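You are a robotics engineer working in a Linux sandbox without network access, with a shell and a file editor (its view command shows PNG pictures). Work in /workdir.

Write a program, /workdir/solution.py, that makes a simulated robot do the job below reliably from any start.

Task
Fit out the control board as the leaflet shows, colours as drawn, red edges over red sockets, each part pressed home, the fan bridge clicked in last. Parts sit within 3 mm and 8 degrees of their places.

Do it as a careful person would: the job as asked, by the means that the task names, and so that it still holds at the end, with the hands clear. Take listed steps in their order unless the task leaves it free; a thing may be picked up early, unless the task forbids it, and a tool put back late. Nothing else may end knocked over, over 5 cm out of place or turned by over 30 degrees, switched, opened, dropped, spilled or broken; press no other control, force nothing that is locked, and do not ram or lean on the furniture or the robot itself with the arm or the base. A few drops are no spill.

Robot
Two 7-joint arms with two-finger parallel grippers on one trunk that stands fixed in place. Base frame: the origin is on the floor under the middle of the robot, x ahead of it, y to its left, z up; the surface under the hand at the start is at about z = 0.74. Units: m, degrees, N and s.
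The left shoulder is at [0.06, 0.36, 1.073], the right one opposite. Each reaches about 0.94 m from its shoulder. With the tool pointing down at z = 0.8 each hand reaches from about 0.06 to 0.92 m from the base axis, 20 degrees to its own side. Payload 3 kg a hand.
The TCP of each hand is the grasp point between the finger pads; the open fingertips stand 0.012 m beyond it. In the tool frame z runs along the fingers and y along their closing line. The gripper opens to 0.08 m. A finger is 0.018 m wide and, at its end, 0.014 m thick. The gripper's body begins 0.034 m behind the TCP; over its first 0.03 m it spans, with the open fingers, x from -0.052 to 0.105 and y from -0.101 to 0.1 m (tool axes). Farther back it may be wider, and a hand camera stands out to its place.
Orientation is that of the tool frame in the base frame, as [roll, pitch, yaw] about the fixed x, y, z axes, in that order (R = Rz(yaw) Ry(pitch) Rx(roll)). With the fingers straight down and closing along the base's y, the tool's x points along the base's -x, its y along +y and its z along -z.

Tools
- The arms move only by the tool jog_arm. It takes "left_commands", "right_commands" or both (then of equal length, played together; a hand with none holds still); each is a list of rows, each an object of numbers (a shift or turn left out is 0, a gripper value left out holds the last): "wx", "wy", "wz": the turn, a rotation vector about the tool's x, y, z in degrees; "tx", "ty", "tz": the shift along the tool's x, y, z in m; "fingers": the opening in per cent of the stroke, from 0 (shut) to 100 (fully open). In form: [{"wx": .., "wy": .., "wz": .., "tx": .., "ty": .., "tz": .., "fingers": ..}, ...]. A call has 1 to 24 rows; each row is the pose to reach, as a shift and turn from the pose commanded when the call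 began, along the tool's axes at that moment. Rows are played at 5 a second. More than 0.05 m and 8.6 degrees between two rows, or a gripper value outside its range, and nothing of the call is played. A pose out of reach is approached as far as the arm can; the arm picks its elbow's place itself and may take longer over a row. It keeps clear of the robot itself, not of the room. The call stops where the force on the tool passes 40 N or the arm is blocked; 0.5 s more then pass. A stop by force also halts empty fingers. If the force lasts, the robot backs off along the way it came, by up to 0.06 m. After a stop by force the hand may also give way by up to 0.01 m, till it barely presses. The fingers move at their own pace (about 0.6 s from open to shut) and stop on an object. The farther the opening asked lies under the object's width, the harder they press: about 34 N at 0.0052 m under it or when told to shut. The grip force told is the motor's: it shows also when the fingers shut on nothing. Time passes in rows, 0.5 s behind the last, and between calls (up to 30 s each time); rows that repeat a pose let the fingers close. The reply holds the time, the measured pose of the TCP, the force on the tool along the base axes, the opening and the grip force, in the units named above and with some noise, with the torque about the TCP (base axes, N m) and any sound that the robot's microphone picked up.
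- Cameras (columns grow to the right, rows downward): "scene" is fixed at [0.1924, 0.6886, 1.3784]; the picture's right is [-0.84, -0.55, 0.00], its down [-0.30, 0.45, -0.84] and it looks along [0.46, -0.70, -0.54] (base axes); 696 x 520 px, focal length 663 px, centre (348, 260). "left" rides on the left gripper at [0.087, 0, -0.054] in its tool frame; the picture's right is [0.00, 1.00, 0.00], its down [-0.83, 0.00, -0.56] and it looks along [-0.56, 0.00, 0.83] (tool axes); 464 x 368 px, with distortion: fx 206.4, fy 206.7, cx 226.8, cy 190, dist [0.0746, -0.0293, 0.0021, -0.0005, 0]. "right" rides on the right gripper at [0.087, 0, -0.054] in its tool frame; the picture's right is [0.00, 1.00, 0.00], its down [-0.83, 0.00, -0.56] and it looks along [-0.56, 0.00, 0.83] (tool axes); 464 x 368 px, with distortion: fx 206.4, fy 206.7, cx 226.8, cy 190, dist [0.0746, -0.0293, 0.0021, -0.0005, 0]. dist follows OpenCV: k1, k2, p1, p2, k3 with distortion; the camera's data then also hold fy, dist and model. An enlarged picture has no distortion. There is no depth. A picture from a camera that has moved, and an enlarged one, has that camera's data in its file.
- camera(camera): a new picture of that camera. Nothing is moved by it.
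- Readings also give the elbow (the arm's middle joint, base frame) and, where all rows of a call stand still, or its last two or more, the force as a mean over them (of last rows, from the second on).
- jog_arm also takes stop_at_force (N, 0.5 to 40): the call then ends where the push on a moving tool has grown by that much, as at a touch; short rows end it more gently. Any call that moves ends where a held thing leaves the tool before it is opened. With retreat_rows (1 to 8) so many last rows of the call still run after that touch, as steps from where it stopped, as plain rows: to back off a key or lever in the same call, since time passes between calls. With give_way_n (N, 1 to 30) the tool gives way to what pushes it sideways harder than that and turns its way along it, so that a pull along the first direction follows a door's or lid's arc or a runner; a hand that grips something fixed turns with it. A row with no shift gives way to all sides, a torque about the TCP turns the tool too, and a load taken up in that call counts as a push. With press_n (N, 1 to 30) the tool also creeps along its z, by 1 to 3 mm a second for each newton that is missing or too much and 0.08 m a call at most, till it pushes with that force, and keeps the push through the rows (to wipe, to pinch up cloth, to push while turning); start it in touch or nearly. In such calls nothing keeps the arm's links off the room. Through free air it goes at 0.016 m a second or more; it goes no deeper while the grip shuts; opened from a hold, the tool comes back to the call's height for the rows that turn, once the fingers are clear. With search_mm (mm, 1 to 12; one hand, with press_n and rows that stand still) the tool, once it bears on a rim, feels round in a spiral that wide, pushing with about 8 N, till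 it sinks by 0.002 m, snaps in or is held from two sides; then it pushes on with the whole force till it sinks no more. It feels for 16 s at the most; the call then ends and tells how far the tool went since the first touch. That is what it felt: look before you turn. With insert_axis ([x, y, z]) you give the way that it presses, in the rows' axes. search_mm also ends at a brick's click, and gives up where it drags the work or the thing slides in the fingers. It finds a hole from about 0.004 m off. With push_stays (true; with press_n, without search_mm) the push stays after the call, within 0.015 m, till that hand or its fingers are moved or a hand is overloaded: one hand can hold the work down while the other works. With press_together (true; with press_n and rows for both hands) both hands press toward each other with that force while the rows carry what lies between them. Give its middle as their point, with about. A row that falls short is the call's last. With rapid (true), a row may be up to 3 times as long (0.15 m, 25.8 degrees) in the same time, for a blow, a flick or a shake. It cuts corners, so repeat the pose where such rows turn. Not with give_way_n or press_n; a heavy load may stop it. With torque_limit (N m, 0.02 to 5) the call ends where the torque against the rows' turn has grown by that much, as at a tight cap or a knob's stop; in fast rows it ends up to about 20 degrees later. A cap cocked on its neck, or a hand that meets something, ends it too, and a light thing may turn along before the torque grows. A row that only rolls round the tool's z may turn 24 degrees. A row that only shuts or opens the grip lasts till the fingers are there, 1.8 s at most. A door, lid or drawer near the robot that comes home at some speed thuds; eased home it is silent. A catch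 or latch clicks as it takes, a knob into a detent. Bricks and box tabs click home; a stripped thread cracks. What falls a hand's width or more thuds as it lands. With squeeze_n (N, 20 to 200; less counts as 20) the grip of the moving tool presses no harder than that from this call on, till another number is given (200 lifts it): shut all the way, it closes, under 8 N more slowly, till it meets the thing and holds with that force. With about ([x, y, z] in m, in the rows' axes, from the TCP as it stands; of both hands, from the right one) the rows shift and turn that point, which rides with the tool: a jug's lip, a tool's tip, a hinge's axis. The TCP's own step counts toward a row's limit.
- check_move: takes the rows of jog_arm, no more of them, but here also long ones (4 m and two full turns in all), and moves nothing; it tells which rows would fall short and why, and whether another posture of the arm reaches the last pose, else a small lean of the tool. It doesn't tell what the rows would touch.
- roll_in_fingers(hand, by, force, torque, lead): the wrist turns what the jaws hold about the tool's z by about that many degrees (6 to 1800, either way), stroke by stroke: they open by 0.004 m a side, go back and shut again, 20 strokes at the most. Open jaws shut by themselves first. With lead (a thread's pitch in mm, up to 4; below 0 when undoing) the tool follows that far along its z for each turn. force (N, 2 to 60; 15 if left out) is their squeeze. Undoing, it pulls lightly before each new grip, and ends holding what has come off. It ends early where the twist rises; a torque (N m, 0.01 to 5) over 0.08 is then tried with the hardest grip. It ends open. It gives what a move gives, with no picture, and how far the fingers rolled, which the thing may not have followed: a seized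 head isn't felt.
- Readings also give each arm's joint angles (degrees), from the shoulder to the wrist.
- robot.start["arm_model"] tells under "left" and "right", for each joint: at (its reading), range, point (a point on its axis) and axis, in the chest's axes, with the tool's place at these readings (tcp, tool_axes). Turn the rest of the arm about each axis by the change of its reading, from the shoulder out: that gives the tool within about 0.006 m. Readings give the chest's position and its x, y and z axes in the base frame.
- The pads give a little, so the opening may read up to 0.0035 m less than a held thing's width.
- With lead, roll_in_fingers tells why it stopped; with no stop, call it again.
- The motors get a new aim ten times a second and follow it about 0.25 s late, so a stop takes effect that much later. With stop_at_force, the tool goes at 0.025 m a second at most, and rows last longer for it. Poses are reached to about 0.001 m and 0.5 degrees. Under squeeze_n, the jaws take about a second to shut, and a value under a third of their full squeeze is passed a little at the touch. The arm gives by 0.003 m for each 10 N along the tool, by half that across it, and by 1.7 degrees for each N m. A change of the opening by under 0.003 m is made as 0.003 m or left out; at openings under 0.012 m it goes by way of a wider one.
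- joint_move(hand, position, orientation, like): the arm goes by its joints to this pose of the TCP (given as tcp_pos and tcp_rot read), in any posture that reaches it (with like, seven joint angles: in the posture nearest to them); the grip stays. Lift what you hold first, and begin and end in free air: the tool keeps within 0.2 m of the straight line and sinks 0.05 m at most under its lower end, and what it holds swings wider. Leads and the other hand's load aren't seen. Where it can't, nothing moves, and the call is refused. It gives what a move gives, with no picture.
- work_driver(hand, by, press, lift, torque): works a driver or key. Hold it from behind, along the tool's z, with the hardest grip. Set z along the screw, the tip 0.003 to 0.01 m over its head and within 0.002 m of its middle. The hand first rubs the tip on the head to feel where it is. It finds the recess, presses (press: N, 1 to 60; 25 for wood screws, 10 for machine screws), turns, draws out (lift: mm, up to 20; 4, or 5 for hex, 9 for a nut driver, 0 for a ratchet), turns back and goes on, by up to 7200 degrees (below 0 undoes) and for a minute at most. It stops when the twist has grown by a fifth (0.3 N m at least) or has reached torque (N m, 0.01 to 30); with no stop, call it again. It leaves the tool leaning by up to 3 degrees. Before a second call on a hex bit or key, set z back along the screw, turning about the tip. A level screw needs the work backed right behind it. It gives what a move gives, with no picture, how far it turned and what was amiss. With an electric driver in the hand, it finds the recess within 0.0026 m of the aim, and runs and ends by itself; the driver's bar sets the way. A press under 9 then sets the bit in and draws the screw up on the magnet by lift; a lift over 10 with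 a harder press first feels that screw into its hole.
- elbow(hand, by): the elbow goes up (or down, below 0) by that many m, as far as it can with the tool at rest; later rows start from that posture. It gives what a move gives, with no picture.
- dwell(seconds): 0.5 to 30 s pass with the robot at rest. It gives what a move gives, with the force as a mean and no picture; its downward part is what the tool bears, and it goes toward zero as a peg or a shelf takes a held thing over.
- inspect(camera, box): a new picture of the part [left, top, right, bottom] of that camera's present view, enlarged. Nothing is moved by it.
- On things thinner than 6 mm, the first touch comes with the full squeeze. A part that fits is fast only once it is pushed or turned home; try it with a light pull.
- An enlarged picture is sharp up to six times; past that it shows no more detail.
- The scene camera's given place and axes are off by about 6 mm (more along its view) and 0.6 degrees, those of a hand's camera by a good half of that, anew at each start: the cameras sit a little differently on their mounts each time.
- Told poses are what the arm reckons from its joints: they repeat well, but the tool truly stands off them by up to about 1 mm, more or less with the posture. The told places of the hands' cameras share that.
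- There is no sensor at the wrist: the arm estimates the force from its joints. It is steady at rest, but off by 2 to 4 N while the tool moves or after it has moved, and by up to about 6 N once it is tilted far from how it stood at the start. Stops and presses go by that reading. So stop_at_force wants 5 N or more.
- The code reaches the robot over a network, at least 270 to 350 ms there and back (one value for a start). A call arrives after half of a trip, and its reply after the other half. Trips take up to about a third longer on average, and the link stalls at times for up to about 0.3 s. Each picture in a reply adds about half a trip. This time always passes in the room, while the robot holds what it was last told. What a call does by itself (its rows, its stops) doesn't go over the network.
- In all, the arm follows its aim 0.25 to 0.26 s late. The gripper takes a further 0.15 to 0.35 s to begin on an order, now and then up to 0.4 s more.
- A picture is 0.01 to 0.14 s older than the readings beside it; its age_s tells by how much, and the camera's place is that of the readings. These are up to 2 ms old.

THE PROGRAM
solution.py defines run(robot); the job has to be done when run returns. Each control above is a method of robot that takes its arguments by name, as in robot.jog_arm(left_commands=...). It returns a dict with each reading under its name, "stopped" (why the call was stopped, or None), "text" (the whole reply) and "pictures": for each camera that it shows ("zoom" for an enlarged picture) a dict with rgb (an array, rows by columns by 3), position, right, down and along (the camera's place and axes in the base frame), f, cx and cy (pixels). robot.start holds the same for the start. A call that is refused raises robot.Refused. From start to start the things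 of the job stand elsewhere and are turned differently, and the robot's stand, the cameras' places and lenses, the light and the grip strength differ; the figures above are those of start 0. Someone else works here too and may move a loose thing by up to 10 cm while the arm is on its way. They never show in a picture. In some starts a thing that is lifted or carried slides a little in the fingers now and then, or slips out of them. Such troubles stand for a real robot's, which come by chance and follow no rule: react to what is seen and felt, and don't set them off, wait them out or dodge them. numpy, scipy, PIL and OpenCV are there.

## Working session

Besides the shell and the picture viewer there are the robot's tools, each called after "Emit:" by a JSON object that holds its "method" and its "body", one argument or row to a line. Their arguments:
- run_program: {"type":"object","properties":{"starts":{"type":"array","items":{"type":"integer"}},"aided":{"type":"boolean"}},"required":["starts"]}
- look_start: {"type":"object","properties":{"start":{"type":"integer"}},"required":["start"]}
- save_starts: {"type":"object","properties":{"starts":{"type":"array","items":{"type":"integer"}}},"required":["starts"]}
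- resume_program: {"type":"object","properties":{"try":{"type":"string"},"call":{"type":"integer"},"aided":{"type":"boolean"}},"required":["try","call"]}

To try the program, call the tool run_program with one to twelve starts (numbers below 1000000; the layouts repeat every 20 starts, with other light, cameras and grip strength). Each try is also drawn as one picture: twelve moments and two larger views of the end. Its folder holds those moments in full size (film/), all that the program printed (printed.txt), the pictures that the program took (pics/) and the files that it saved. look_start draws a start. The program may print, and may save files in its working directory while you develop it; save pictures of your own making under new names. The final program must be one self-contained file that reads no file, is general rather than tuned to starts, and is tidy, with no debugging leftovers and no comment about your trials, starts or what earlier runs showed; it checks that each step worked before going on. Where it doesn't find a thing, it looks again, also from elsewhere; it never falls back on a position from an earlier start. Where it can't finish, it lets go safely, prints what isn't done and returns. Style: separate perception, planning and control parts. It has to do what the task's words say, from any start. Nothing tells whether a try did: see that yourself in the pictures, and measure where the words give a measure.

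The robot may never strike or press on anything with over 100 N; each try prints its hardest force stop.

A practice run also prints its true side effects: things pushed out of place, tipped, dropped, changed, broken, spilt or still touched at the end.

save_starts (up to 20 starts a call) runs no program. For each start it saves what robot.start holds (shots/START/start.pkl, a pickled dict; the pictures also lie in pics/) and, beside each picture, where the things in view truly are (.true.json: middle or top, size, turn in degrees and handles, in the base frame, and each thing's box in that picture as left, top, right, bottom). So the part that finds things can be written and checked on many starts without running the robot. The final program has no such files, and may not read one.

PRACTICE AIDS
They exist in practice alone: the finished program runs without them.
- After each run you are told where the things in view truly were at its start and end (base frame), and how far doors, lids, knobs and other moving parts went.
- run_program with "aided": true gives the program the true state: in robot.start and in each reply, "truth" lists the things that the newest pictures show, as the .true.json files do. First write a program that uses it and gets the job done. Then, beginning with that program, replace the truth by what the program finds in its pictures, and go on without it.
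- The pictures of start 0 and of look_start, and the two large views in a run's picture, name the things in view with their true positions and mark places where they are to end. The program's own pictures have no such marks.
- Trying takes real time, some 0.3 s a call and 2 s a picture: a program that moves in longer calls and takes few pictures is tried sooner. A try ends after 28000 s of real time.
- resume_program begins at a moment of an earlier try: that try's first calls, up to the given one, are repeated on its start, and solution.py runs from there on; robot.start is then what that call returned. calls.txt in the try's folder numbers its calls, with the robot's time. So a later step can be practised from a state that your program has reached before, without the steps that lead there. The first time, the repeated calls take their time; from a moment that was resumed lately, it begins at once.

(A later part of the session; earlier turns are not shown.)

Emit:
{"method": "run_program", "body": {
  "starts": [20,21,22,23,24,25,27,28,29,31,32,35],
  "aided": true
}}

```text
start 20: the program ran to its end; ended at 68 s after 39 calls; force stops 0; side effects: none; picture: runs/020_start20/film.png
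truly, at the start (base frame, m): stepper driver middle [0.81, 0.308, 0.749], turned 140.0 degrees; terminal plug middle [0.711, 0.244, 0.751], turned 55.0 degrees; relay middle [0.71, 0.125, 0.762], turned -131.0 degrees; stepper driver middle [0.508, 0.162, 0.749], turned -142.0 degrees; terminal plug middle [0.538, -0.042, 0.747], turned -77.0 degrees; stepper driver middle [0.587, 0.025, 0.749], turned -85.0 degrees; blade fuse middle [0.57, -0.216, 0.756], turned -86.0 degrees; stepper driver middle [0.738, -0.17, 0.752], turned -94.0 degrees; firmware stick middle [0.578, -0.319, 0.766], turned -86.0 degrees; radio module middle [0.674, -0.393, 0.75], turned -67.0 degrees; blade fuse middle [0.63, -0.263, 0.756], turned -86.0 degrees; fan bridge middle [0.808, -0.375, 0.763], turned -89.0 degrees; parts holder middle [0.665, 0.168, 0.746], turned -88.0 degrees; parts holder middle [0.602, -0.265, 0.748], turned -86.0 degrees; leaflet middle [0.889, -0.022, 0.873], turned -95.0 degrees
truly, at the end (base frame, m): stepper driver middle [0.81, 0.308, 0.749], turned 140.0 degrees; terminal plug middle [0.711, 0.244, 0.751], turned 55.0 degrees; relay middle [0.71, 0.125, 0.762], turned -131.0 degrees; stepper driver middle [0.508, 0.162, 0.749], turned -142.0 degrees; terminal plug middle [0.538, -0.042, 0.747], turned -77.0 degrees; stepper driver middle [0.587, 0.025, 0.749], turned -85.0 degrees; blade fuse middle [0.57, -0.216, 0.756], turned -86.0 degrees; stepper driver middle [0.738, -0.17, 0.752], turned -94.0 degrees; firmware stick middle [0.578, -0.319, 0.766], turned -86.0 degrees; radio module middle [0.674, -0.393, 0.75], turned -67.0 degrees; blade fuse middle [0.63, -0.263, 0.756], turned -86.0 degrees; fan bridge middle [0.808, -0.375, 0.763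], turned -89.0 degrees; parts holder middle [0.602, -0.265, 0.748], turned -86.0 degrees
Stopped: the board could not be measured
Not fitted: blue stepper driver, blue stepper driver, blue stepper driver, gold stepper driver, radio module, relay, terminal plug, terminal plug, yellow fuse, red fuse, firmware stick, fan bridge

start 21: the program ran to its end; ended at 2984 s after 1520 calls; force stops 0; side effects: cb driver1 is still touched; picture: runs/020_start21/film.png
truly, at the start (base frame, m): stepper driver middle [0.334, 0.055, 0.749], turned 124.0 degrees; terminal plug middle [0.618, 0.159, 0.747], turned -36.0 degrees; relay middle [0.689, 0.341, 0.748], turned 33.0 degrees; stepper driver middle [0.475, 0.177, 0.753], turned 169.0 degrees; terminal plug middle [0.417, -0.044, 0.747], turned -38.0 degrees; stepper driver middle [0.641, 0.104, 0.749], turned -106.0 degrees; blade fuse middle [0.369, -0.25, 0.756], turned -67.0 degrees; stepper driver middle [0.409, -0.136, 0.749], turned -156.0 degrees; firmware stick middle [0.411, -0.345, 0.766], turned -67.0 degrees; radio module middle [0.46, -0.338, 0.754], turned -67.0 degrees; blade fuse middle [0.441, -0.275, 0.756], turned -67.0 degrees; fan bridge middle [0.746, -0.241, 0.763], turned 159.0 degrees; parts holder middle [0.416, -0.286, 0.748], turned -67.0 degrees; parts holder middle [0.503, 0.202, 0.746], turned -94.0 degrees
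truly, at the end (base frame, m): terminal plug middle [0.618, 0.159, 0.747], turned -36.0 degrees; relay middle [0.689, 0.341, 0.748], turned 33.0 degrees; stepper driver middle [0.575, -0.034, 0.771], turned -90.0 degrees; terminal plug middle [0.417, -0.044, 0.747], turned -38.0 degrees; stepper driver middle [0.361, 0.431, 1.023], turned -149.0 degrees; blade fuse middle [0.369, -0.25, 0.756], turned -67.0 degrees; stepper driver middle [0.575, -0.002, 0.772], turned -90.0 degrees; firmware stick middle [0.411, -0.345, 0.766], turned -67.0 degrees; radio module middle [0.46, -0.338, 0.754], turned -67.0 degrees; blade fuse middle [0.441, -0.275, 0.756], turned -67.0 degrees; fan bridge middle [0.746, -0.241, 0.763], turned 159.0 degrees; parts holder middle [0.416, -0.286, 0.748], turned -67.0 degrees; parts holder middle [0.503, 0.202, 0.746], turned -94.0 degrees; folded teal t-shirt middle [0.543, 0.638, 0.769], turned -89.0 degrees; folded teal t-shirt middle [0.55, 0.641, 0.749], turned -91.0 degrees
Trouble: no blue stepper driver is within reach.
Trouble: no blue stepper driver is within reach.
Trouble: no blue stepper driver is within reach.
Trouble: no blue stepper driver is within reach.
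Trouble: no blue stepper driver is within reach.
Trouble: no blue stepper driver is within reach.
Trouble: no blue stepper driver is within reach.
Trouble: no blue stepper driver is within reach.
Trouble: no blue stepper driver is within reach.
Trouble: no free way for the left hand.
Trouble: no blue stepper driver is within reach.
Trouble: no blue stepper driver is within reach.
Trouble: no blue stepper driver is within reach.
Trouble: no blue stepper driver is within reach.
Stopped: the blue stepper driver could not be fitted
Not fitted: blue stepper driver, gold stepper driver, radio module, relay, terminal plug, terminal plug, yellow fuse, red fuse, firmware stick, fan bridge

start 22: the program ran to its end; ended at 1228 s after 629 calls; force stops 0; side effects: none; picture: runs/020_start22/film.png
truly, at the start (base frame, m): stepper driver middle [0.474, 0.074, 0.749], turned -102.0 degrees; terminal plug middle [0.717, 0.179, 0.747], turned -19.0 degrees; relay middle [0.472, -0.133, 0.748], turned 44.0 degrees; stepper driver middle [0.738, 0.04, 0.749], turned -114.0 degrees; terminal plug middle [0.765, 0.158, 0.747], turned 42.0 degrees; stepper driver middle [0.762, -0.16, 0.749], turned -42.0 degrees; blade fuse middle [0.55, -0.359, 0.756], turned -118.0 degrees; stepper driver middle [0.565, -0.474, 0.753], turned 130.0 degrees; firmware stick middle [0.502, -0.45, 0.766], turned -118.0 degrees; radio module middle [0.604, -0.029, 0.753], turned -132.0 degrees; blade fuse middle [0.575, -0.431, 0.756], turned -118.0 degrees; fan bridge middle [0.762, -0.45, 0.763], turned 82.0 degrees; parts holder middle [0.551, -0.418, 0.748], turned -118.0 degrees; parts holder middle [0.615, 0.085, 0.746], turned -90.0 degrees; leaflet middle [0.903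, -0.117, 0.873], turned -87.0 degrees
truly, at the end (base frame, m): stepper driver middle [0.675, -0.166, 0.771], turned -90.0 degrees; terminal plug middle [0.583, -0.074, 0.77], turned -90.0 degrees; relay middle [0.633, -0.088, 0.775], turned 90.0 degrees; stepper driver middle [0.675, -0.197, 0.772], turned -90.0 degrees; terminal plug middle [0.582, -0.112, 0.77], turned -90.0 degrees; stepper driver middle [0.675, -0.134, 0.771], turned -90.0 degrees; blade fuse middle [0.586, -0.192, 0.77], turned -90.0 degrees; stepper driver middle [0.675, -0.102, 0.771], turned -90.0 degrees; firmware stick middle [0.605, -0.231, 0.781], turned -90.0 degrees; radio module middle [0.631, -0.19, 0.769], turned -90.0 degrees; blade fuse middle [0.586, -0.154, 0.77], turned -90.0 degrees; fan bridge middle [0.675, -0.15, 0.781], turned 90.0 degrees; parts holder middle [0.551, -0.417, 0.748], turned -118.0 degrees; folded teal t-shirt middle [0.643, 0.538, 0.769], turned -89.0 degrees; folded teal t-shirt middle [0.65, 0.541, 0.749], turned -91.0 degrees
Trouble: the blue stepper driver has shifted in the fingers.
Trouble: the gold stepper driver did not click home.
Trouble: the relay has shifted in the fingers.
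Trouble: no firmware stick is within reach.
All parts are fitted.

start 23: the program ran to its end; ended at 1233 s after 593 calls; force stops 0; side effects: none; picture: runs/020_start23/film.png
truly, at the start (base frame, m): stepper driver middle [0.72, -0.076, 0.752], turned 0.0 degrees; terminal plug middle [0.482, -0.118, 0.747], turned 91.0 degrees; relay middle [0.468, -0.074, 0.748], turned 85.0 degrees; stepper driver middle [0.745, 0.242, 0.749], turned -51.0 degrees; terminal plug middle [0.746, 0.06, 0.747], turned 68.0 degrees; stepper driver middle [0.468, -0.025, 0.749], turned 62.0 degrees; blade fuse middle [0.583, -0.283, 0.756], turned -96.0 degrees; stepper driver middle [0.49, -0.377, 0.749], turned -49.0 degrees; firmware stick middle [0.573, -0.386, 0.766], turned -96.0 degrees; radio module middle [0.583, -0.46, 0.75], turned 64.0 degrees; blade fuse middle [0.634, -0.34, 0.756], turned -96.0 degrees; fan bridge middle [0.727, -0.413, 0.763], turned 82.0 degrees; parts holder middle [0.615, 0.185, 0.746], turned -90.0 degrees; leaflet middle [0.886, 0.039, 0.873], turned -89.0 degrees; parts holder middle [0.606, -0.337, 0.748], turned -96.0 degrees
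truly, at the end (base frame, m): stepper driver middle [0.675, -0.066, 0.771], turned -90.0 degrees; terminal plug middle [0.583, 0.026, 0.77], turned -90.0 degrees; relay middle [0.633, 0.012, 0.775], turned 90.0 degrees; stepper driver middle [0.675, -0.034, 0.771], turned -90.0 degrees; terminal plug middle [0.583, -0.012, 0.77], turned -90.0 degrees; stepper driver middle [0.675, -0.098, 0.772], turned -90.0 degrees; blade fuse middle [0.586, -0.092, 0.77], turned -89.0 degrees; stepper driver middle [0.675, -0.002, 0.771], turned -90.0 degrees; firmware stick middle [0.605, -0.131, 0.781], turned -90.0 degrees; radio module middle [0.631, -0.09, 0.769], turned -89.0 degrees; blade fuse middle [0.586, -0.054, 0.77], turned -90.0 degrees; fan bridge middle [0.675, -0.05, 0.781], turned 90.0 degrees; parts holder middle [0.606, -0.338, 0.748], turned -96.0 degrees; parts holder middle [0.615, 0.185, 0.746], turned -90.0 degrees; folded teal t-shirt middle [0.643, 0.638, 0.769], turned -89.0 degrees
Trouble: the gold stepper driver has shifted in the fingers.
Trouble: the relay slipped out of the fingers.
Trouble: the fan bridge slipped out of the fingers.
All parts are fitted.

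start 24: the program ran to its end; ended at 1782 s after 868 calls; force stops 0; side effects: none; picture: runs/020_start24/film.png
truly, at the start (base frame, m): stepper driver middle [0.369, 0.056, 0.749], turned -60.0 degrees; terminal plug middle [0.373, -0.151, 0.747], turned -54.0 degrees; relay middle [0.29, -0.156, 0.748], turned -21.0 degrees; stepper driver middle [0.317, 0.094, 0.749], turned 5.0 degrees; terminal plug middle [0.465, 0.081, 0.747], turned -140.0 degrees; stepper driver middle [0.344, 0.286, 0.749], turned 100.0 degrees; blade fuse middle [0.333, -0.25, 0.756], turned -80.0 degrees; stepper driver middle [0.274, -0.075, 0.749], turned -155.0 degrees; firmware stick middle [0.35, -0.352, 0.766], turned -80.0 degrees; radio module middle [0.376, -0.067, 0.75], turned 114.0 degrees; blade fuse middle [0.397, -0.291, 0.756], turned -80.0 degrees; fan bridge middle [0.496, -0.304, 0.763], turned -94.0 degrees; parts holder middle [0.369, -0.296, 0.748], turned -80.0 degrees; leaflet middle [0.714, -0.104, 0.873], turned -90.0 degrees; parts holder middle [0.465, 0.185, 0.746], turned -90.0 degrees
truly, at the end (base frame, m): stepper driver middle [0.525, -0.066, 0.771], turned -90.0 degrees; terminal plug middle [0.433, 0.026, 0.77], turned -90.0 degrees; relay middle [0.483, 0.012, 0.775], turned 90.0 degrees; stepper driver middle [0.525, -0.002, 0.771], turned -90.0 degrees; terminal plug middle [0.433, -0.012, 0.77], turned -90.0 degrees; stepper driver middle [0.525, -0.098, 0.771], turned -90.0 degrees; blade fuse middle [0.333, -0.25, 0.756], turned -80.0 degrees; stepper driver middle [0.525, -0.034, 0.771], turned -90.0 degrees; firmware stick middle [0.35, -0.352, 0.766], turned -80.0 degrees; radio module middle [0.481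, -0.09, 0.769], turned -90.0 degrees; blade fuse middle [0.397, -0.291, 0.756], turned -80.0 degrees; fan bridge middle [0.496, -0.304, 0.763], turned -94.0 degrees; parts holder middle [0.369, -0.296, 0.748], turned -80.0 degrees; folded teal t-shirt middle [0.494, 0.638, 0.769], turned -89.0 degrees; parts holder middle [0.465, 0.185, 0.746], turned -90.0 degrees; folded teal t-shirt middle [0.501, 0.641, 0.749], turned -91.0 degrees
Trouble: the gold stepper driver has shifted in the fingers.
Trouble: the terminal plug clicked, but does not show in its place.
Trouble: no terminal plug is within reach.
Trouble: no terminal plug is within reach.
Trouble: no terminal plug is within reach.
Trouble: no terminal plug is within reach.
Trouble: no terminal plug is within reach.
Trouble: no terminal plug is within reach.
Trouble: no terminal plug is within reach.
Trouble: no terminal plug is within reach.
Trouble: no terminal plug is within reach.
Trouble: no terminal plug is within reach.
Trouble: no terminal plug is within reach.
Trouble: no terminal plug is within reach.
Trouble: no terminal plug is within reach.
Stopped: the terminal plug could not be fitted
Not fitted: terminal plug, yellow fuse, red fuse, firmware stick, fan bridge

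start 25: the program ran to its end; ended at 1238 s after 608 calls; force stops 0; side effects: none; picture: runs/020_start25/film.png
truly, at the start (base frame, m): stepper driver middle [0.442, 0.191, 0.749], turned 51.0 degrees; terminal plug middle [0.751, 0.215, 0.747], turned 9.0 degrees; relay middle [0.67, 0.294, 0.748], turned -7.0 degrees; stepper driver middle [0.509, 0.07, 0.751], turned 90.0 degrees; terminal plug middle [0.446, 0.135, 0.747], turned 81.0 degrees; stepper driver middle [0.449, 0.312, 0.749], turned 159.0 degrees; blade fuse middle [0.46, -0.192, 0.756], turned -115.0 degrees; stepper driver middle [0.387, 0.035, 0.749], turned 143.0 degrees; firmware stick middle [0.416, -0.286, 0.766], turned -115.0 degrees; radio module middle [0.681, -0.025, 0.75], turned -78.0 degrees; blade fuse middle [0.488, -0.263, 0.756], turned -115.0 degrees; fan bridge middle [0.683, -0.35, 0.763], turned 140.0 degrees; parts holder middle [0.565, 0.185, 0.746], turned -90.0 degrees; parts holder middle [0.463, -0.251, 0.748], turned -115.0 degrees
truly, at the end (base frame, m): stepper driver middle [0.625, -0.066, 0.771], turned -90.0 degrees; terminal plug middle [0.533, 0.026, 0.77], turned -90.0 degrees; relay middle [0.583, 0.012, 0.775], turned 90.0 degrees; stepper driver middle [0.625, -0.002, 0.771], turned -90.0 degrees; terminal plug middle [0.532, -0.012, 0.77], turned -90.0 degrees; stepper driver middle [0.625, -0.098, 0.771], turned -90.0 degrees; blade fuse middle [0.536, -0.092, 0.77], turned -90.0 degrees; stepper driver middle [0.625, -0.034, 0.771], turned -90.0 degrees; firmware stick middle [0.555, -0.131, 0.781], turned -90.0 degrees; radio module middle [0.581, -0.09, 0.769], turned -90.0 degrees; blade fuse middle [0.536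, -0.054, 0.77], turned -90.0 degrees; fan bridge middle [0.625, -0.05, 0.781], turned -90.0 degrees; parts holder middle [0.464, -0.251, 0.748], turned -115.0 degrees; parts holder middle [0.565, 0.185, 0.746], turned -90.0 degrees; folded teal t-shirt middle [0.594, 0.638, 0.769], turned -89.0 degrees; folded teal t-shirt middle [0.601, 0.641, 0.749], turned -91.0 degrees
Trouble: the blue stepper driver has shifted in the fingers.
Trouble: the blue stepper driver has shifted in the fingers.
Trouble: the radio module slipped out of the fingers.
Trouble: the radio module has shifted in the fingers.
Trouble: the fan bridge slipped out of the fingers.
All parts are fitted.

start 27: the program ran to its end; ended at 1063 s after 504 calls; force stops 0; side effects: none; picture: runs/020_start27/film.png
truly, at the start (base frame, m): stepper driver middle [0.527, 0.196, 0.749], turned -75.0 degrees; terminal plug middle [0.384, -0.223, 0.747], turned -173.0 degrees; relay middle [0.325, -0.188, 0.748], turned -135.0 degrees; stepper driver middle [0.351, -0.092, 0.749], turned 167.0 degrees; terminal plug middle [0.604, 0.111, 0.747], turned -56.0 degrees; stepper driver middle [0.351, -0.023, 0.749], turned -101.0 degrees; blade fuse middle [0.387, -0.333, 0.756], turned -90.0 degrees; stepper driver middle [0.476, -0.47, 0.749], turned 4.0 degrees; firmware stick middle [0.387, -0.437, 0.766], turned -90.0 degrees; radio module middle [0.342, -0.258, 0.75], turned 104.0 degrees; blade fuse middle [0.443, -0.385, 0.756], turned -90.0 degrees; fan bridge middle [0.541, -0.352, 0.763], turned 82.0 degrees; parts holder middle [0.465, 0.085, 0.746], turned -90.0 degrees; parts holder middle [0.415, -0.385, 0.748], turned -90.0 degrees; leaflet middle [0.743,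 -0.173, 0.873], turned -77.0 degrees
truly, at the end (base frame, m): stepper driver middle [0.525, -0.166, 0.771], turned -91.0 degrees; terminal plug middle [0.432, -0.074, 0.77], turned -90.0 degrees; relay middle [0.483, -0.088, 0.775], turned 90.0 degrees; stepper driver middle [0.525, -0.198, 0.771], turned -90.0 degrees; terminal plug middle [0.433, -0.112, 0.77], turned -90.0 degrees; stepper driver middle [0.525, -0.102, 0.771], turned -90.0 degrees; blade fuse middle [0.436, -0.192, 0.77], turned -91.0 degrees; stepper driver middle [0.525, -0.134, 0.771], turned -90.0 degrees; firmware stick middle [0.455, -0.231, 0.781], turned -90.0 degrees; radio module middle [0.481, -0.19, 0.769], turned -90.0 degrees; blade fuse middle [0.436, -0.154, 0.77], turned -90.0 degrees; fan bridge middle [0.525, -0.15, 0.781], turned 90.0 degrees; parts holder middle [0.415, -0.384, 0.748], turned -90.0 degrees; folded teal t-shirt middle [0.494, 0.538, 0.769], turned -89.0 degrees; folded teal t-shirt middle [0.501, 0.541, 0.749], turned -91.0 degrees; parts holder middle [0.465, 0.085, 0.746], turned -90.0 degrees
Trouble: the radio module did not click home.
All parts are fitted.

start 28: the program ran to its end; ended at 1576 s after 797 calls; force stops 0; side effects: none; picture: runs/020_start28/film.png
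truly, at the start (base frame, m): stepper driver middle [0.385, 0.13, 0.749], turned 4.0 degrees; terminal plug middle [0.658, 0.157, 0.747], turned -19.0 degrees; relay middle [0.443, -0.015, 0.748], turned 160.0 degrees; stepper driver middle [0.473, 0.04, 0.749], turned 10.0 degrees; terminal plug middle [0.709, 0.257, 0.747], turned -177.0 degrees; stepper driver middle [0.462, 0.164, 0.749], turned 150.0 degrees; blade fuse middle [0.401, -0.211, 0.756], turned -75.0 degrees; stepper driver middle [0.567, -0.478, 0.749], turned 165.0 degrees; firmware stick middle [0.428, -0.312, 0.766], turned -75.0 degrees; radio module middle [0.436, -0.13, 0.75], turned 163.0 degrees; blade fuse middle [0.468, -0.247, 0.756], turned -75.0 degrees; fan bridge middle [0.692, -0.382, 0.763], turned 2.0 degrees; parts holder middle [0.565, 0.185, 0.746], turned -90.0 degrees; parts holder middle [0.441, -0.255, 0.748], turned -75.0 degrees; leaflet middle [0.805, -0.06, 0.873], turned -83.0 degrees
truly, at the end (base frame, m): stepper driver middle [0.625, -0.066, 0.771], turned -90.0 degrees; terminal plug middle [0.533, -0.012, 0.77], turned -90.0 degrees; relay middle [0.583, 0.012, 0.775], turned 90.0 degrees; stepper driver middle [0.625, -0.034, 0.771], turned -90.0 degrees; terminal plug middle [0.533, 0.026, 0.77], turned -90.0 degrees; stepper driver middle [0.625, -0.098, 0.771], turned -91.0 degrees; blade fuse middle [0.536, -0.092, 0.77], turned -90.0 degrees; stepper driver middle [0.625, -0.002, 0.771], turned -90.0 degrees; firmware stick middle [0.555, -0.131, 0.781], turned -90.0 degrees; radio module middle [0.581, -0.09, 0.769], turned -90.0 degrees; blade fuse middle [0.536, -0.054, 0.77], turned -90.0 degrees; fan bridge middle [0.625, -0.05, 0.781], turned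 90.0 degrees; parts holder middle [0.442, -0.256, 0.748], turned -75.0 degrees; parts holder middle [0.565, 0.185, 0.746], turned -90.0 degrees; folded teal t-shirt middle [0.594, 0.638, 0.769], turned -89.0 degrees; folded teal t-shirt middle [0.601, 0.641, 0.749], turned -91.0 degrees
Trouble: the blue stepper driver has shifted in the fingers.
Trouble: the radio module is no longer where it was.
Trouble: the firmware stick slipped out of the fingers.
Trouble: no firmware stick is within reach.
Trouble: no firmware stick is within reach.
Trouble: no firmware stick is within reach.
Trouble: the fan bridge slipped out of the fingers.
All parts are fitted.

start 29: the program ran to its end; ended at 1066 s after 502 calls; force stops 0; side effects: none; picture: runs/020_start29/film.png
truly, at the start (base frame, m): stepper driver middle [0.767, 0.1, 0.749], turned 51.0 degrees; terminal plug middle [0.609, 0.098, 0.749], turned 85.0 degrees; relay middle [0.507, -0.144, 0.748], turned 92.0 degrees; stepper driver middle [0.481, 0.21, 0.749], turned 147.0 degrees; terminal plug middle [0.667, 0.205, 0.751], turned 70.0 degrees; stepper driver middle [0.548, -0.03, 0.749], turned -166.0 degrees; blade fuse middle [0.63, -0.283, 0.756], turned -90.0 degrees; stepper driver middle [0.684, -0.212, 0.749], turned -52.0 degrees; firmware stick middle [0.63, -0.387, 0.766], turned -90.0 degrees; radio module middle [0.696, 0.121, 0.75], turned 160.0 degrees; blade fuse middle [0.686, -0.336, 0.756], turned -90.0 degrees; fan bridge middle [0.846, -0.269, 0.763], turned -1.0 degrees; parts holder middle [0.605, 0.186, 0.746], turned -101.0 degrees; parts holder middle [0.658, -0.336, 0.748], turned -90.0 degrees; folded teal t-shirt middle [0.694, 0.638, 0.769],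 turned -89.0 degrees; folded teal t-shirt middle [0.701, 0.641, 0.749], turned -91.0 degrees
truly, at the end (base frame, m): stepper driver middle [0.725, -0.066, 0.771], turned -90.0 degrees; terminal plug middle [0.633, -0.012, 0.77], turned -90.0 degrees; relay middle [0.682, 0.012, 0.775], turned 90.0 degrees; stepper driver middle [0.725, -0.098, 0.771], turned -90.0 degrees; terminal plug middle [0.633, 0.026, 0.77], turned -90.0 degrees; stepper driver middle [0.725, -0.034, 0.772], turned -90.0 degrees; blade fuse middle [0.636, -0.092, 0.77], turned -89.0 degrees; stepper driver middle [0.725, -0.002, 0.771], turned -90.0 degrees; firmware stick middle [0.655, -0.131, 0.781], turned -90.0 degrees; radio module middle [0.681, -0.09, 0.769], turned -90.0 degrees; blade fuse middle [0.636, -0.054, 0.77], turned -89.0 degrees; fan bridge middle [0.725, -0.05, 0.781], turned 90.0 degrees; parts holder middle [0.658, -0.336, 0.748], turned -90.0 degrees; parts holder middle [0.605, 0.187, 0.746], turned -100.0 degrees
All parts are fitted.

start 31: the program ran to its end; ended at 1367 s after 665 calls; force stops 0; side effects: none; picture: runs/020_start31/film.png
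truly, at the start (base frame, m): stepper driver middle [0.523, -0.046, 0.749], turned -61.0 degrees; terminal plug middle [0.458, 0.047, 0.747], turned -138.0 degrees; relay middle [0.735, -0.004, 0.748], turned 178.0 degrees; stepper driver middle [0.592, 0.158, 0.753], turned 137.0 degrees; terminal plug middle [0.495, 0.147, 0.747], turned -142.0 degrees; stepper driver middle [0.657, 0.111, 0.749], turned -27.0 degrees; blade fuse middle [0.487, -0.199, 0.756], turned -112.0 degrees; stepper driver middle [0.636, -0.437, 0.749], turned -35.0 degrees; firmware stick middle [0.448, -0.295, 0.766], turned -112.0 degrees; radio module middle [0.488, -0.088, 0.75], turned -154.0 degrees; blade fuse middle [0.52, -0.268, 0.756], turned -112.0 degrees; fan bridge middle [0.656, -0.28, 0.763], turned -100.0 degrees; parts holder middle [0.636, 0.232, 0.746], turned -87.0 degrees; parts holder middle [0.494, -0.257, 0.748], turned -112.0 degrees; leaflet middle [0.873, -0.081, 0.873], turned -87.0 degrees
truly, at the end (base frame, m): stepper driver middle [0.675, -0.066, 0.771], turned -90.0 degrees; terminal plug middle [0.583, 0.026, 0.77], turned -90.0 degrees; relay middle [0.633, 0.012, 0.775], turned 90.0 degrees; stepper driver middle [0.675, -0.098, 0.771], turned -90.0 degrees; terminal plug middle [0.583, -0.012, 0.77], turned -90.0 degrees; stepper driver middle [0.675, -0.034, 0.771], turned -90.0 degrees; blade fuse middle [0.586, -0.091, 0.77], turned -90.0 degrees; stepper driver middle [0.675, -0.002, 0.771], turned -90.0 degrees; firmware stick middle [0.605, -0.131, 0.781], turned -90.0 degrees; radio module middle [0.631, -0.09, 0.769], turned -90.0 degrees; blade fuse middle [0.586, -0.054, 0.77], turned -90.0 degrees; fan bridge middle [0.675, -0.05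, 0.781], turned -90.0 degrees; parts holder middle [0.494, -0.257, 0.748], turned -112.0 degrees; parts holder middle [0.636, 0.232, 0.746], turned -87.0 degrees
Trouble: the gold stepper driver has shifted in the fingers.
Trouble: the relay clicked, but does not show in its place.
Trouble: the relay clicked, but does not show in its place.
All parts are fitted.

start 32: the program ran to its end; ended at 1030 s after 503 calls; force stops 0; side effects: none; picture: runs/020_start32/film.png
truly, at the start (base frame, m): stepper driver middle [0.487, 0.132, 0.749], turned 75.0 degrees; terminal plug middle [0.431, -0.058, 0.747], turned 30.0 degrees; relay middle [0.701, 0.31, 0.751], turned 71.0 degrees; stepper driver middle [0.703, 0.102, 0.749], turned -159.0 degrees; terminal plug middle [0.492, 0.037, 0.747], turned -8.0 degrees; stepper driver middle [0.482, -0.174, 0.749], turned 67.0 degrees; blade fuse middle [0.525, -0.24, 0.756], turned -90.0 degrees; stepper driver middle [0.517, -0.457, 0.749], turned -118.0 degrees; firmware stick middle [0.524, -0.344, 0.766], turned -90.0 degrees; radio module middle [0.481, -0.096, 0.75], turned 17.0 degrees; blade fuse middle [0.58, -0.293, 0.756], turned -90.0 degrees; fan bridge middle [0.673, -0.311, 0.763], turned -80.0 degrees; parts holder middle [0.651, 0.223, 0.746], turned -93.0 degrees; parts holder middle [0.552, -0.292, 0.748], turned -90.0 degrees; leaflet middle [0.907, -0.034, 0.873], turned -72.0 degrees
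truly, at the end (base frame, m): stepper driver middle [0.675, -0.066, 0.771], turned -90.0 degrees; terminal plug middle [0.583, -0.012, 0.77], turned -90.0 degrees; relay middle [0.633, 0.012, 0.775], turned 90.0 degrees; stepper driver middle [0.675, -0.034, 0.771], turned -89.0 degrees; terminal plug middle [0.582, 0.026, 0.77], turned -90.0 degrees; stepper driver middle [0.675, -0.002, 0.771], turned -90.0 degrees; blade fuse middle [0.586, -0.092, 0.77], turned -89.0 degrees; stepper driver middle [0.675, -0.098, 0.771], turned -90.0 degrees; firmware stick middle [0.605, -0.131, 0.781], turned -90.0 degrees; radio module middle [0.631, -0.09, 0.769], turned -90.0 degrees; blade fuse middle [0.586, -0.054, 0.77], turned -90.0 degrees; fan bridge middle [0.675, -0.05, 0.781], turned -90.0 degrees; parts holder middle [0.552, -0.292, 0.748], turned -90.0 degrees; folded teal t-shirt middle [0.643, 0.638, 0.769], turned -89.0 degrees; parts holder middle [0.651, 0.223, 0.746], turned -93.0 degrees
Trouble: the blue stepper driver has shifted in the fingers.
Trouble: the gold stepper driver has shifted in the fingers.
All parts are fitted.

start 35: the program ran to its end; ended at 1184 s after 562 calls; force stops 0; side effects: none; picture: runs/020_start35/film.png
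truly, at the start (base frame, m): stepper driver middle [0.522, -0.014, 0.749], turned 119.0 degrees; terminal plug middle [0.466, -0.087, 0.747], turned -89.0 degrees; relay middle [0.765, 0.049, 0.748], turned -124.0 degrees; stepper driver middle [0.497, 0.037, 0.749], turned 125.0 degrees; terminal plug middle [0.766, -0.025, 0.747], turned -158.0 degrees; stepper driver middle [0.507, 0.159, 0.749], turned -157.0 degrees; blade fuse middle [0.509, -0.27, 0.756], turned -95.0 degrees; stepper driver middle [0.706, -0.271, 0.749], turned 30.0 degrees; firmware stick middle [0.499, -0.374, 0.766], turned -95.0 degrees; radio module middle [0.686, -0.329, 0.75], turned 90.0 degrees; blade fuse middle [0.559, -0.327, 0.756], turned -95.0 degrees; fan bridge middle [0.886, -0.339, 0.763], turned -14.0 degrees; parts holder middle [0.531, -0.325, 0.748], turned -95.0 degrees; parts holder middle [0.615, 0.185, 0.746], turned -90.0 degrees; leaflet middle [0.904, -0.021, 0.873], turned -89.0 degrees
truly, at the end (base frame, m): stepper driver middle [0.675, -0.066, 0.771], turned -90.0 degrees; terminal plug middle [0.583, 0.026, 0.77], turned -90.0 degrees; relay middle [0.633, 0.012, 0.775], turned 90.0 degrees; stepper driver middle [0.675, -0.034, 0.771], turned -90.0 degrees; terminal plug middle [0.583, -0.012, 0.77], turned -90.0 degrees; stepper driver middle [0.675, -0.098, 0.771], turned -90.0 degrees; blade fuse middle [0.586, -0.092, 0.77], turned -89.0 degrees; stepper driver middle [0.675, -0.002, 0.771], turned -90.0 degrees; firmware stick middle [0.605, -0.131, 0.781], turned -90.0 degrees; radio module middle [0.631, -0.09, 0.769], turned -90.0 degrees; blade fuse middle [0.586, -0.054, 0.77], turned -91.0 degrees; fan bridge middle [0.675, -0.05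, 0.781], turned -90.0 degrees; parts holder middle [0.531, -0.325, 0.748], turned -96.0 degrees; parts holder middle [0.615, 0.185, 0.746], turned -90.0 degrees; folded teal t-shirt middle [0.643, 0.638, 0.769], turned -89.0 degrees
All parts are fitted.
```

```bash
cd /workdir; ls; ls src dev; wc -l src/*.py; ls runs | tail -30
```

```text
data
dev
pics
runs
shots
solution.py
src
start0
v
dev:
a1.py
a14.py
a2.py
board_fit.pkl
build.sh
calib0.pkl
calib1.pkl
ck.py
dbg.py
dv.py
e1.py
e2.py
e3.py
e4.py
e5.py
e6.py
ident.pkl
lg.sh
m2.py
m_board.py
m_board2.py
m_pad.py
m_parts.py
metro.py
o12.txt
parts.pkl
sol.py
t1.py
t10.py
t11.py
t12.py
t13.py
t14.py
t15.py
t16.py
t17.py
t18.py
t19.py
t2.py
t20.py
t21.py
t22.py
t23.py
t24.py
t25.py
t26.py
t27.py
t28.py
t29.py
t3.py
t4.py
t5.py
t6.py
t7.py
t8.py
t9.py
tile.py
x1.py
x2.py
x3.py
xbase.py
xr.py

src:
00_head.py
10_shape.py
12_things.py
20_view.py
22_fit.py
24_search.py
26_layout.py
30_scene.py
32_eyes.py
40_arm.py
42_room.py
44_plan.py
50_body.py
52_scout.py
54_fitter.py
   106 src/00_head.py
    97 src/10_shape.py
   158 src/12_things.py
   221 src/20_view.py
    57 src/22_fit.py
   140 src/24_search.py
   177 src/26_layout.py
    54 src/30_scene.py
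   156 src/32_eyes.py
    80 src/40_arm.py
   170 src/42_room.py
   300 src/44_plan.py
   101 src/50_body.py
   181 src/52_scout.py
   228 src/54_fitter.py
  2226 total
016_start4
016_start5
016_start7
016_start8
016_start9
017_start10
017_start13
017_start14
017_start15
017_start16
017_start17
017_start18
017_start19
017_start2
017_start3
017_start6
018_start10
019_start13
020_start20
020_start21
020_start22
020_start23
020_start24
020_start25
020_start27
020_start28
020_start29
020_start31
020_start32
020_start35
```

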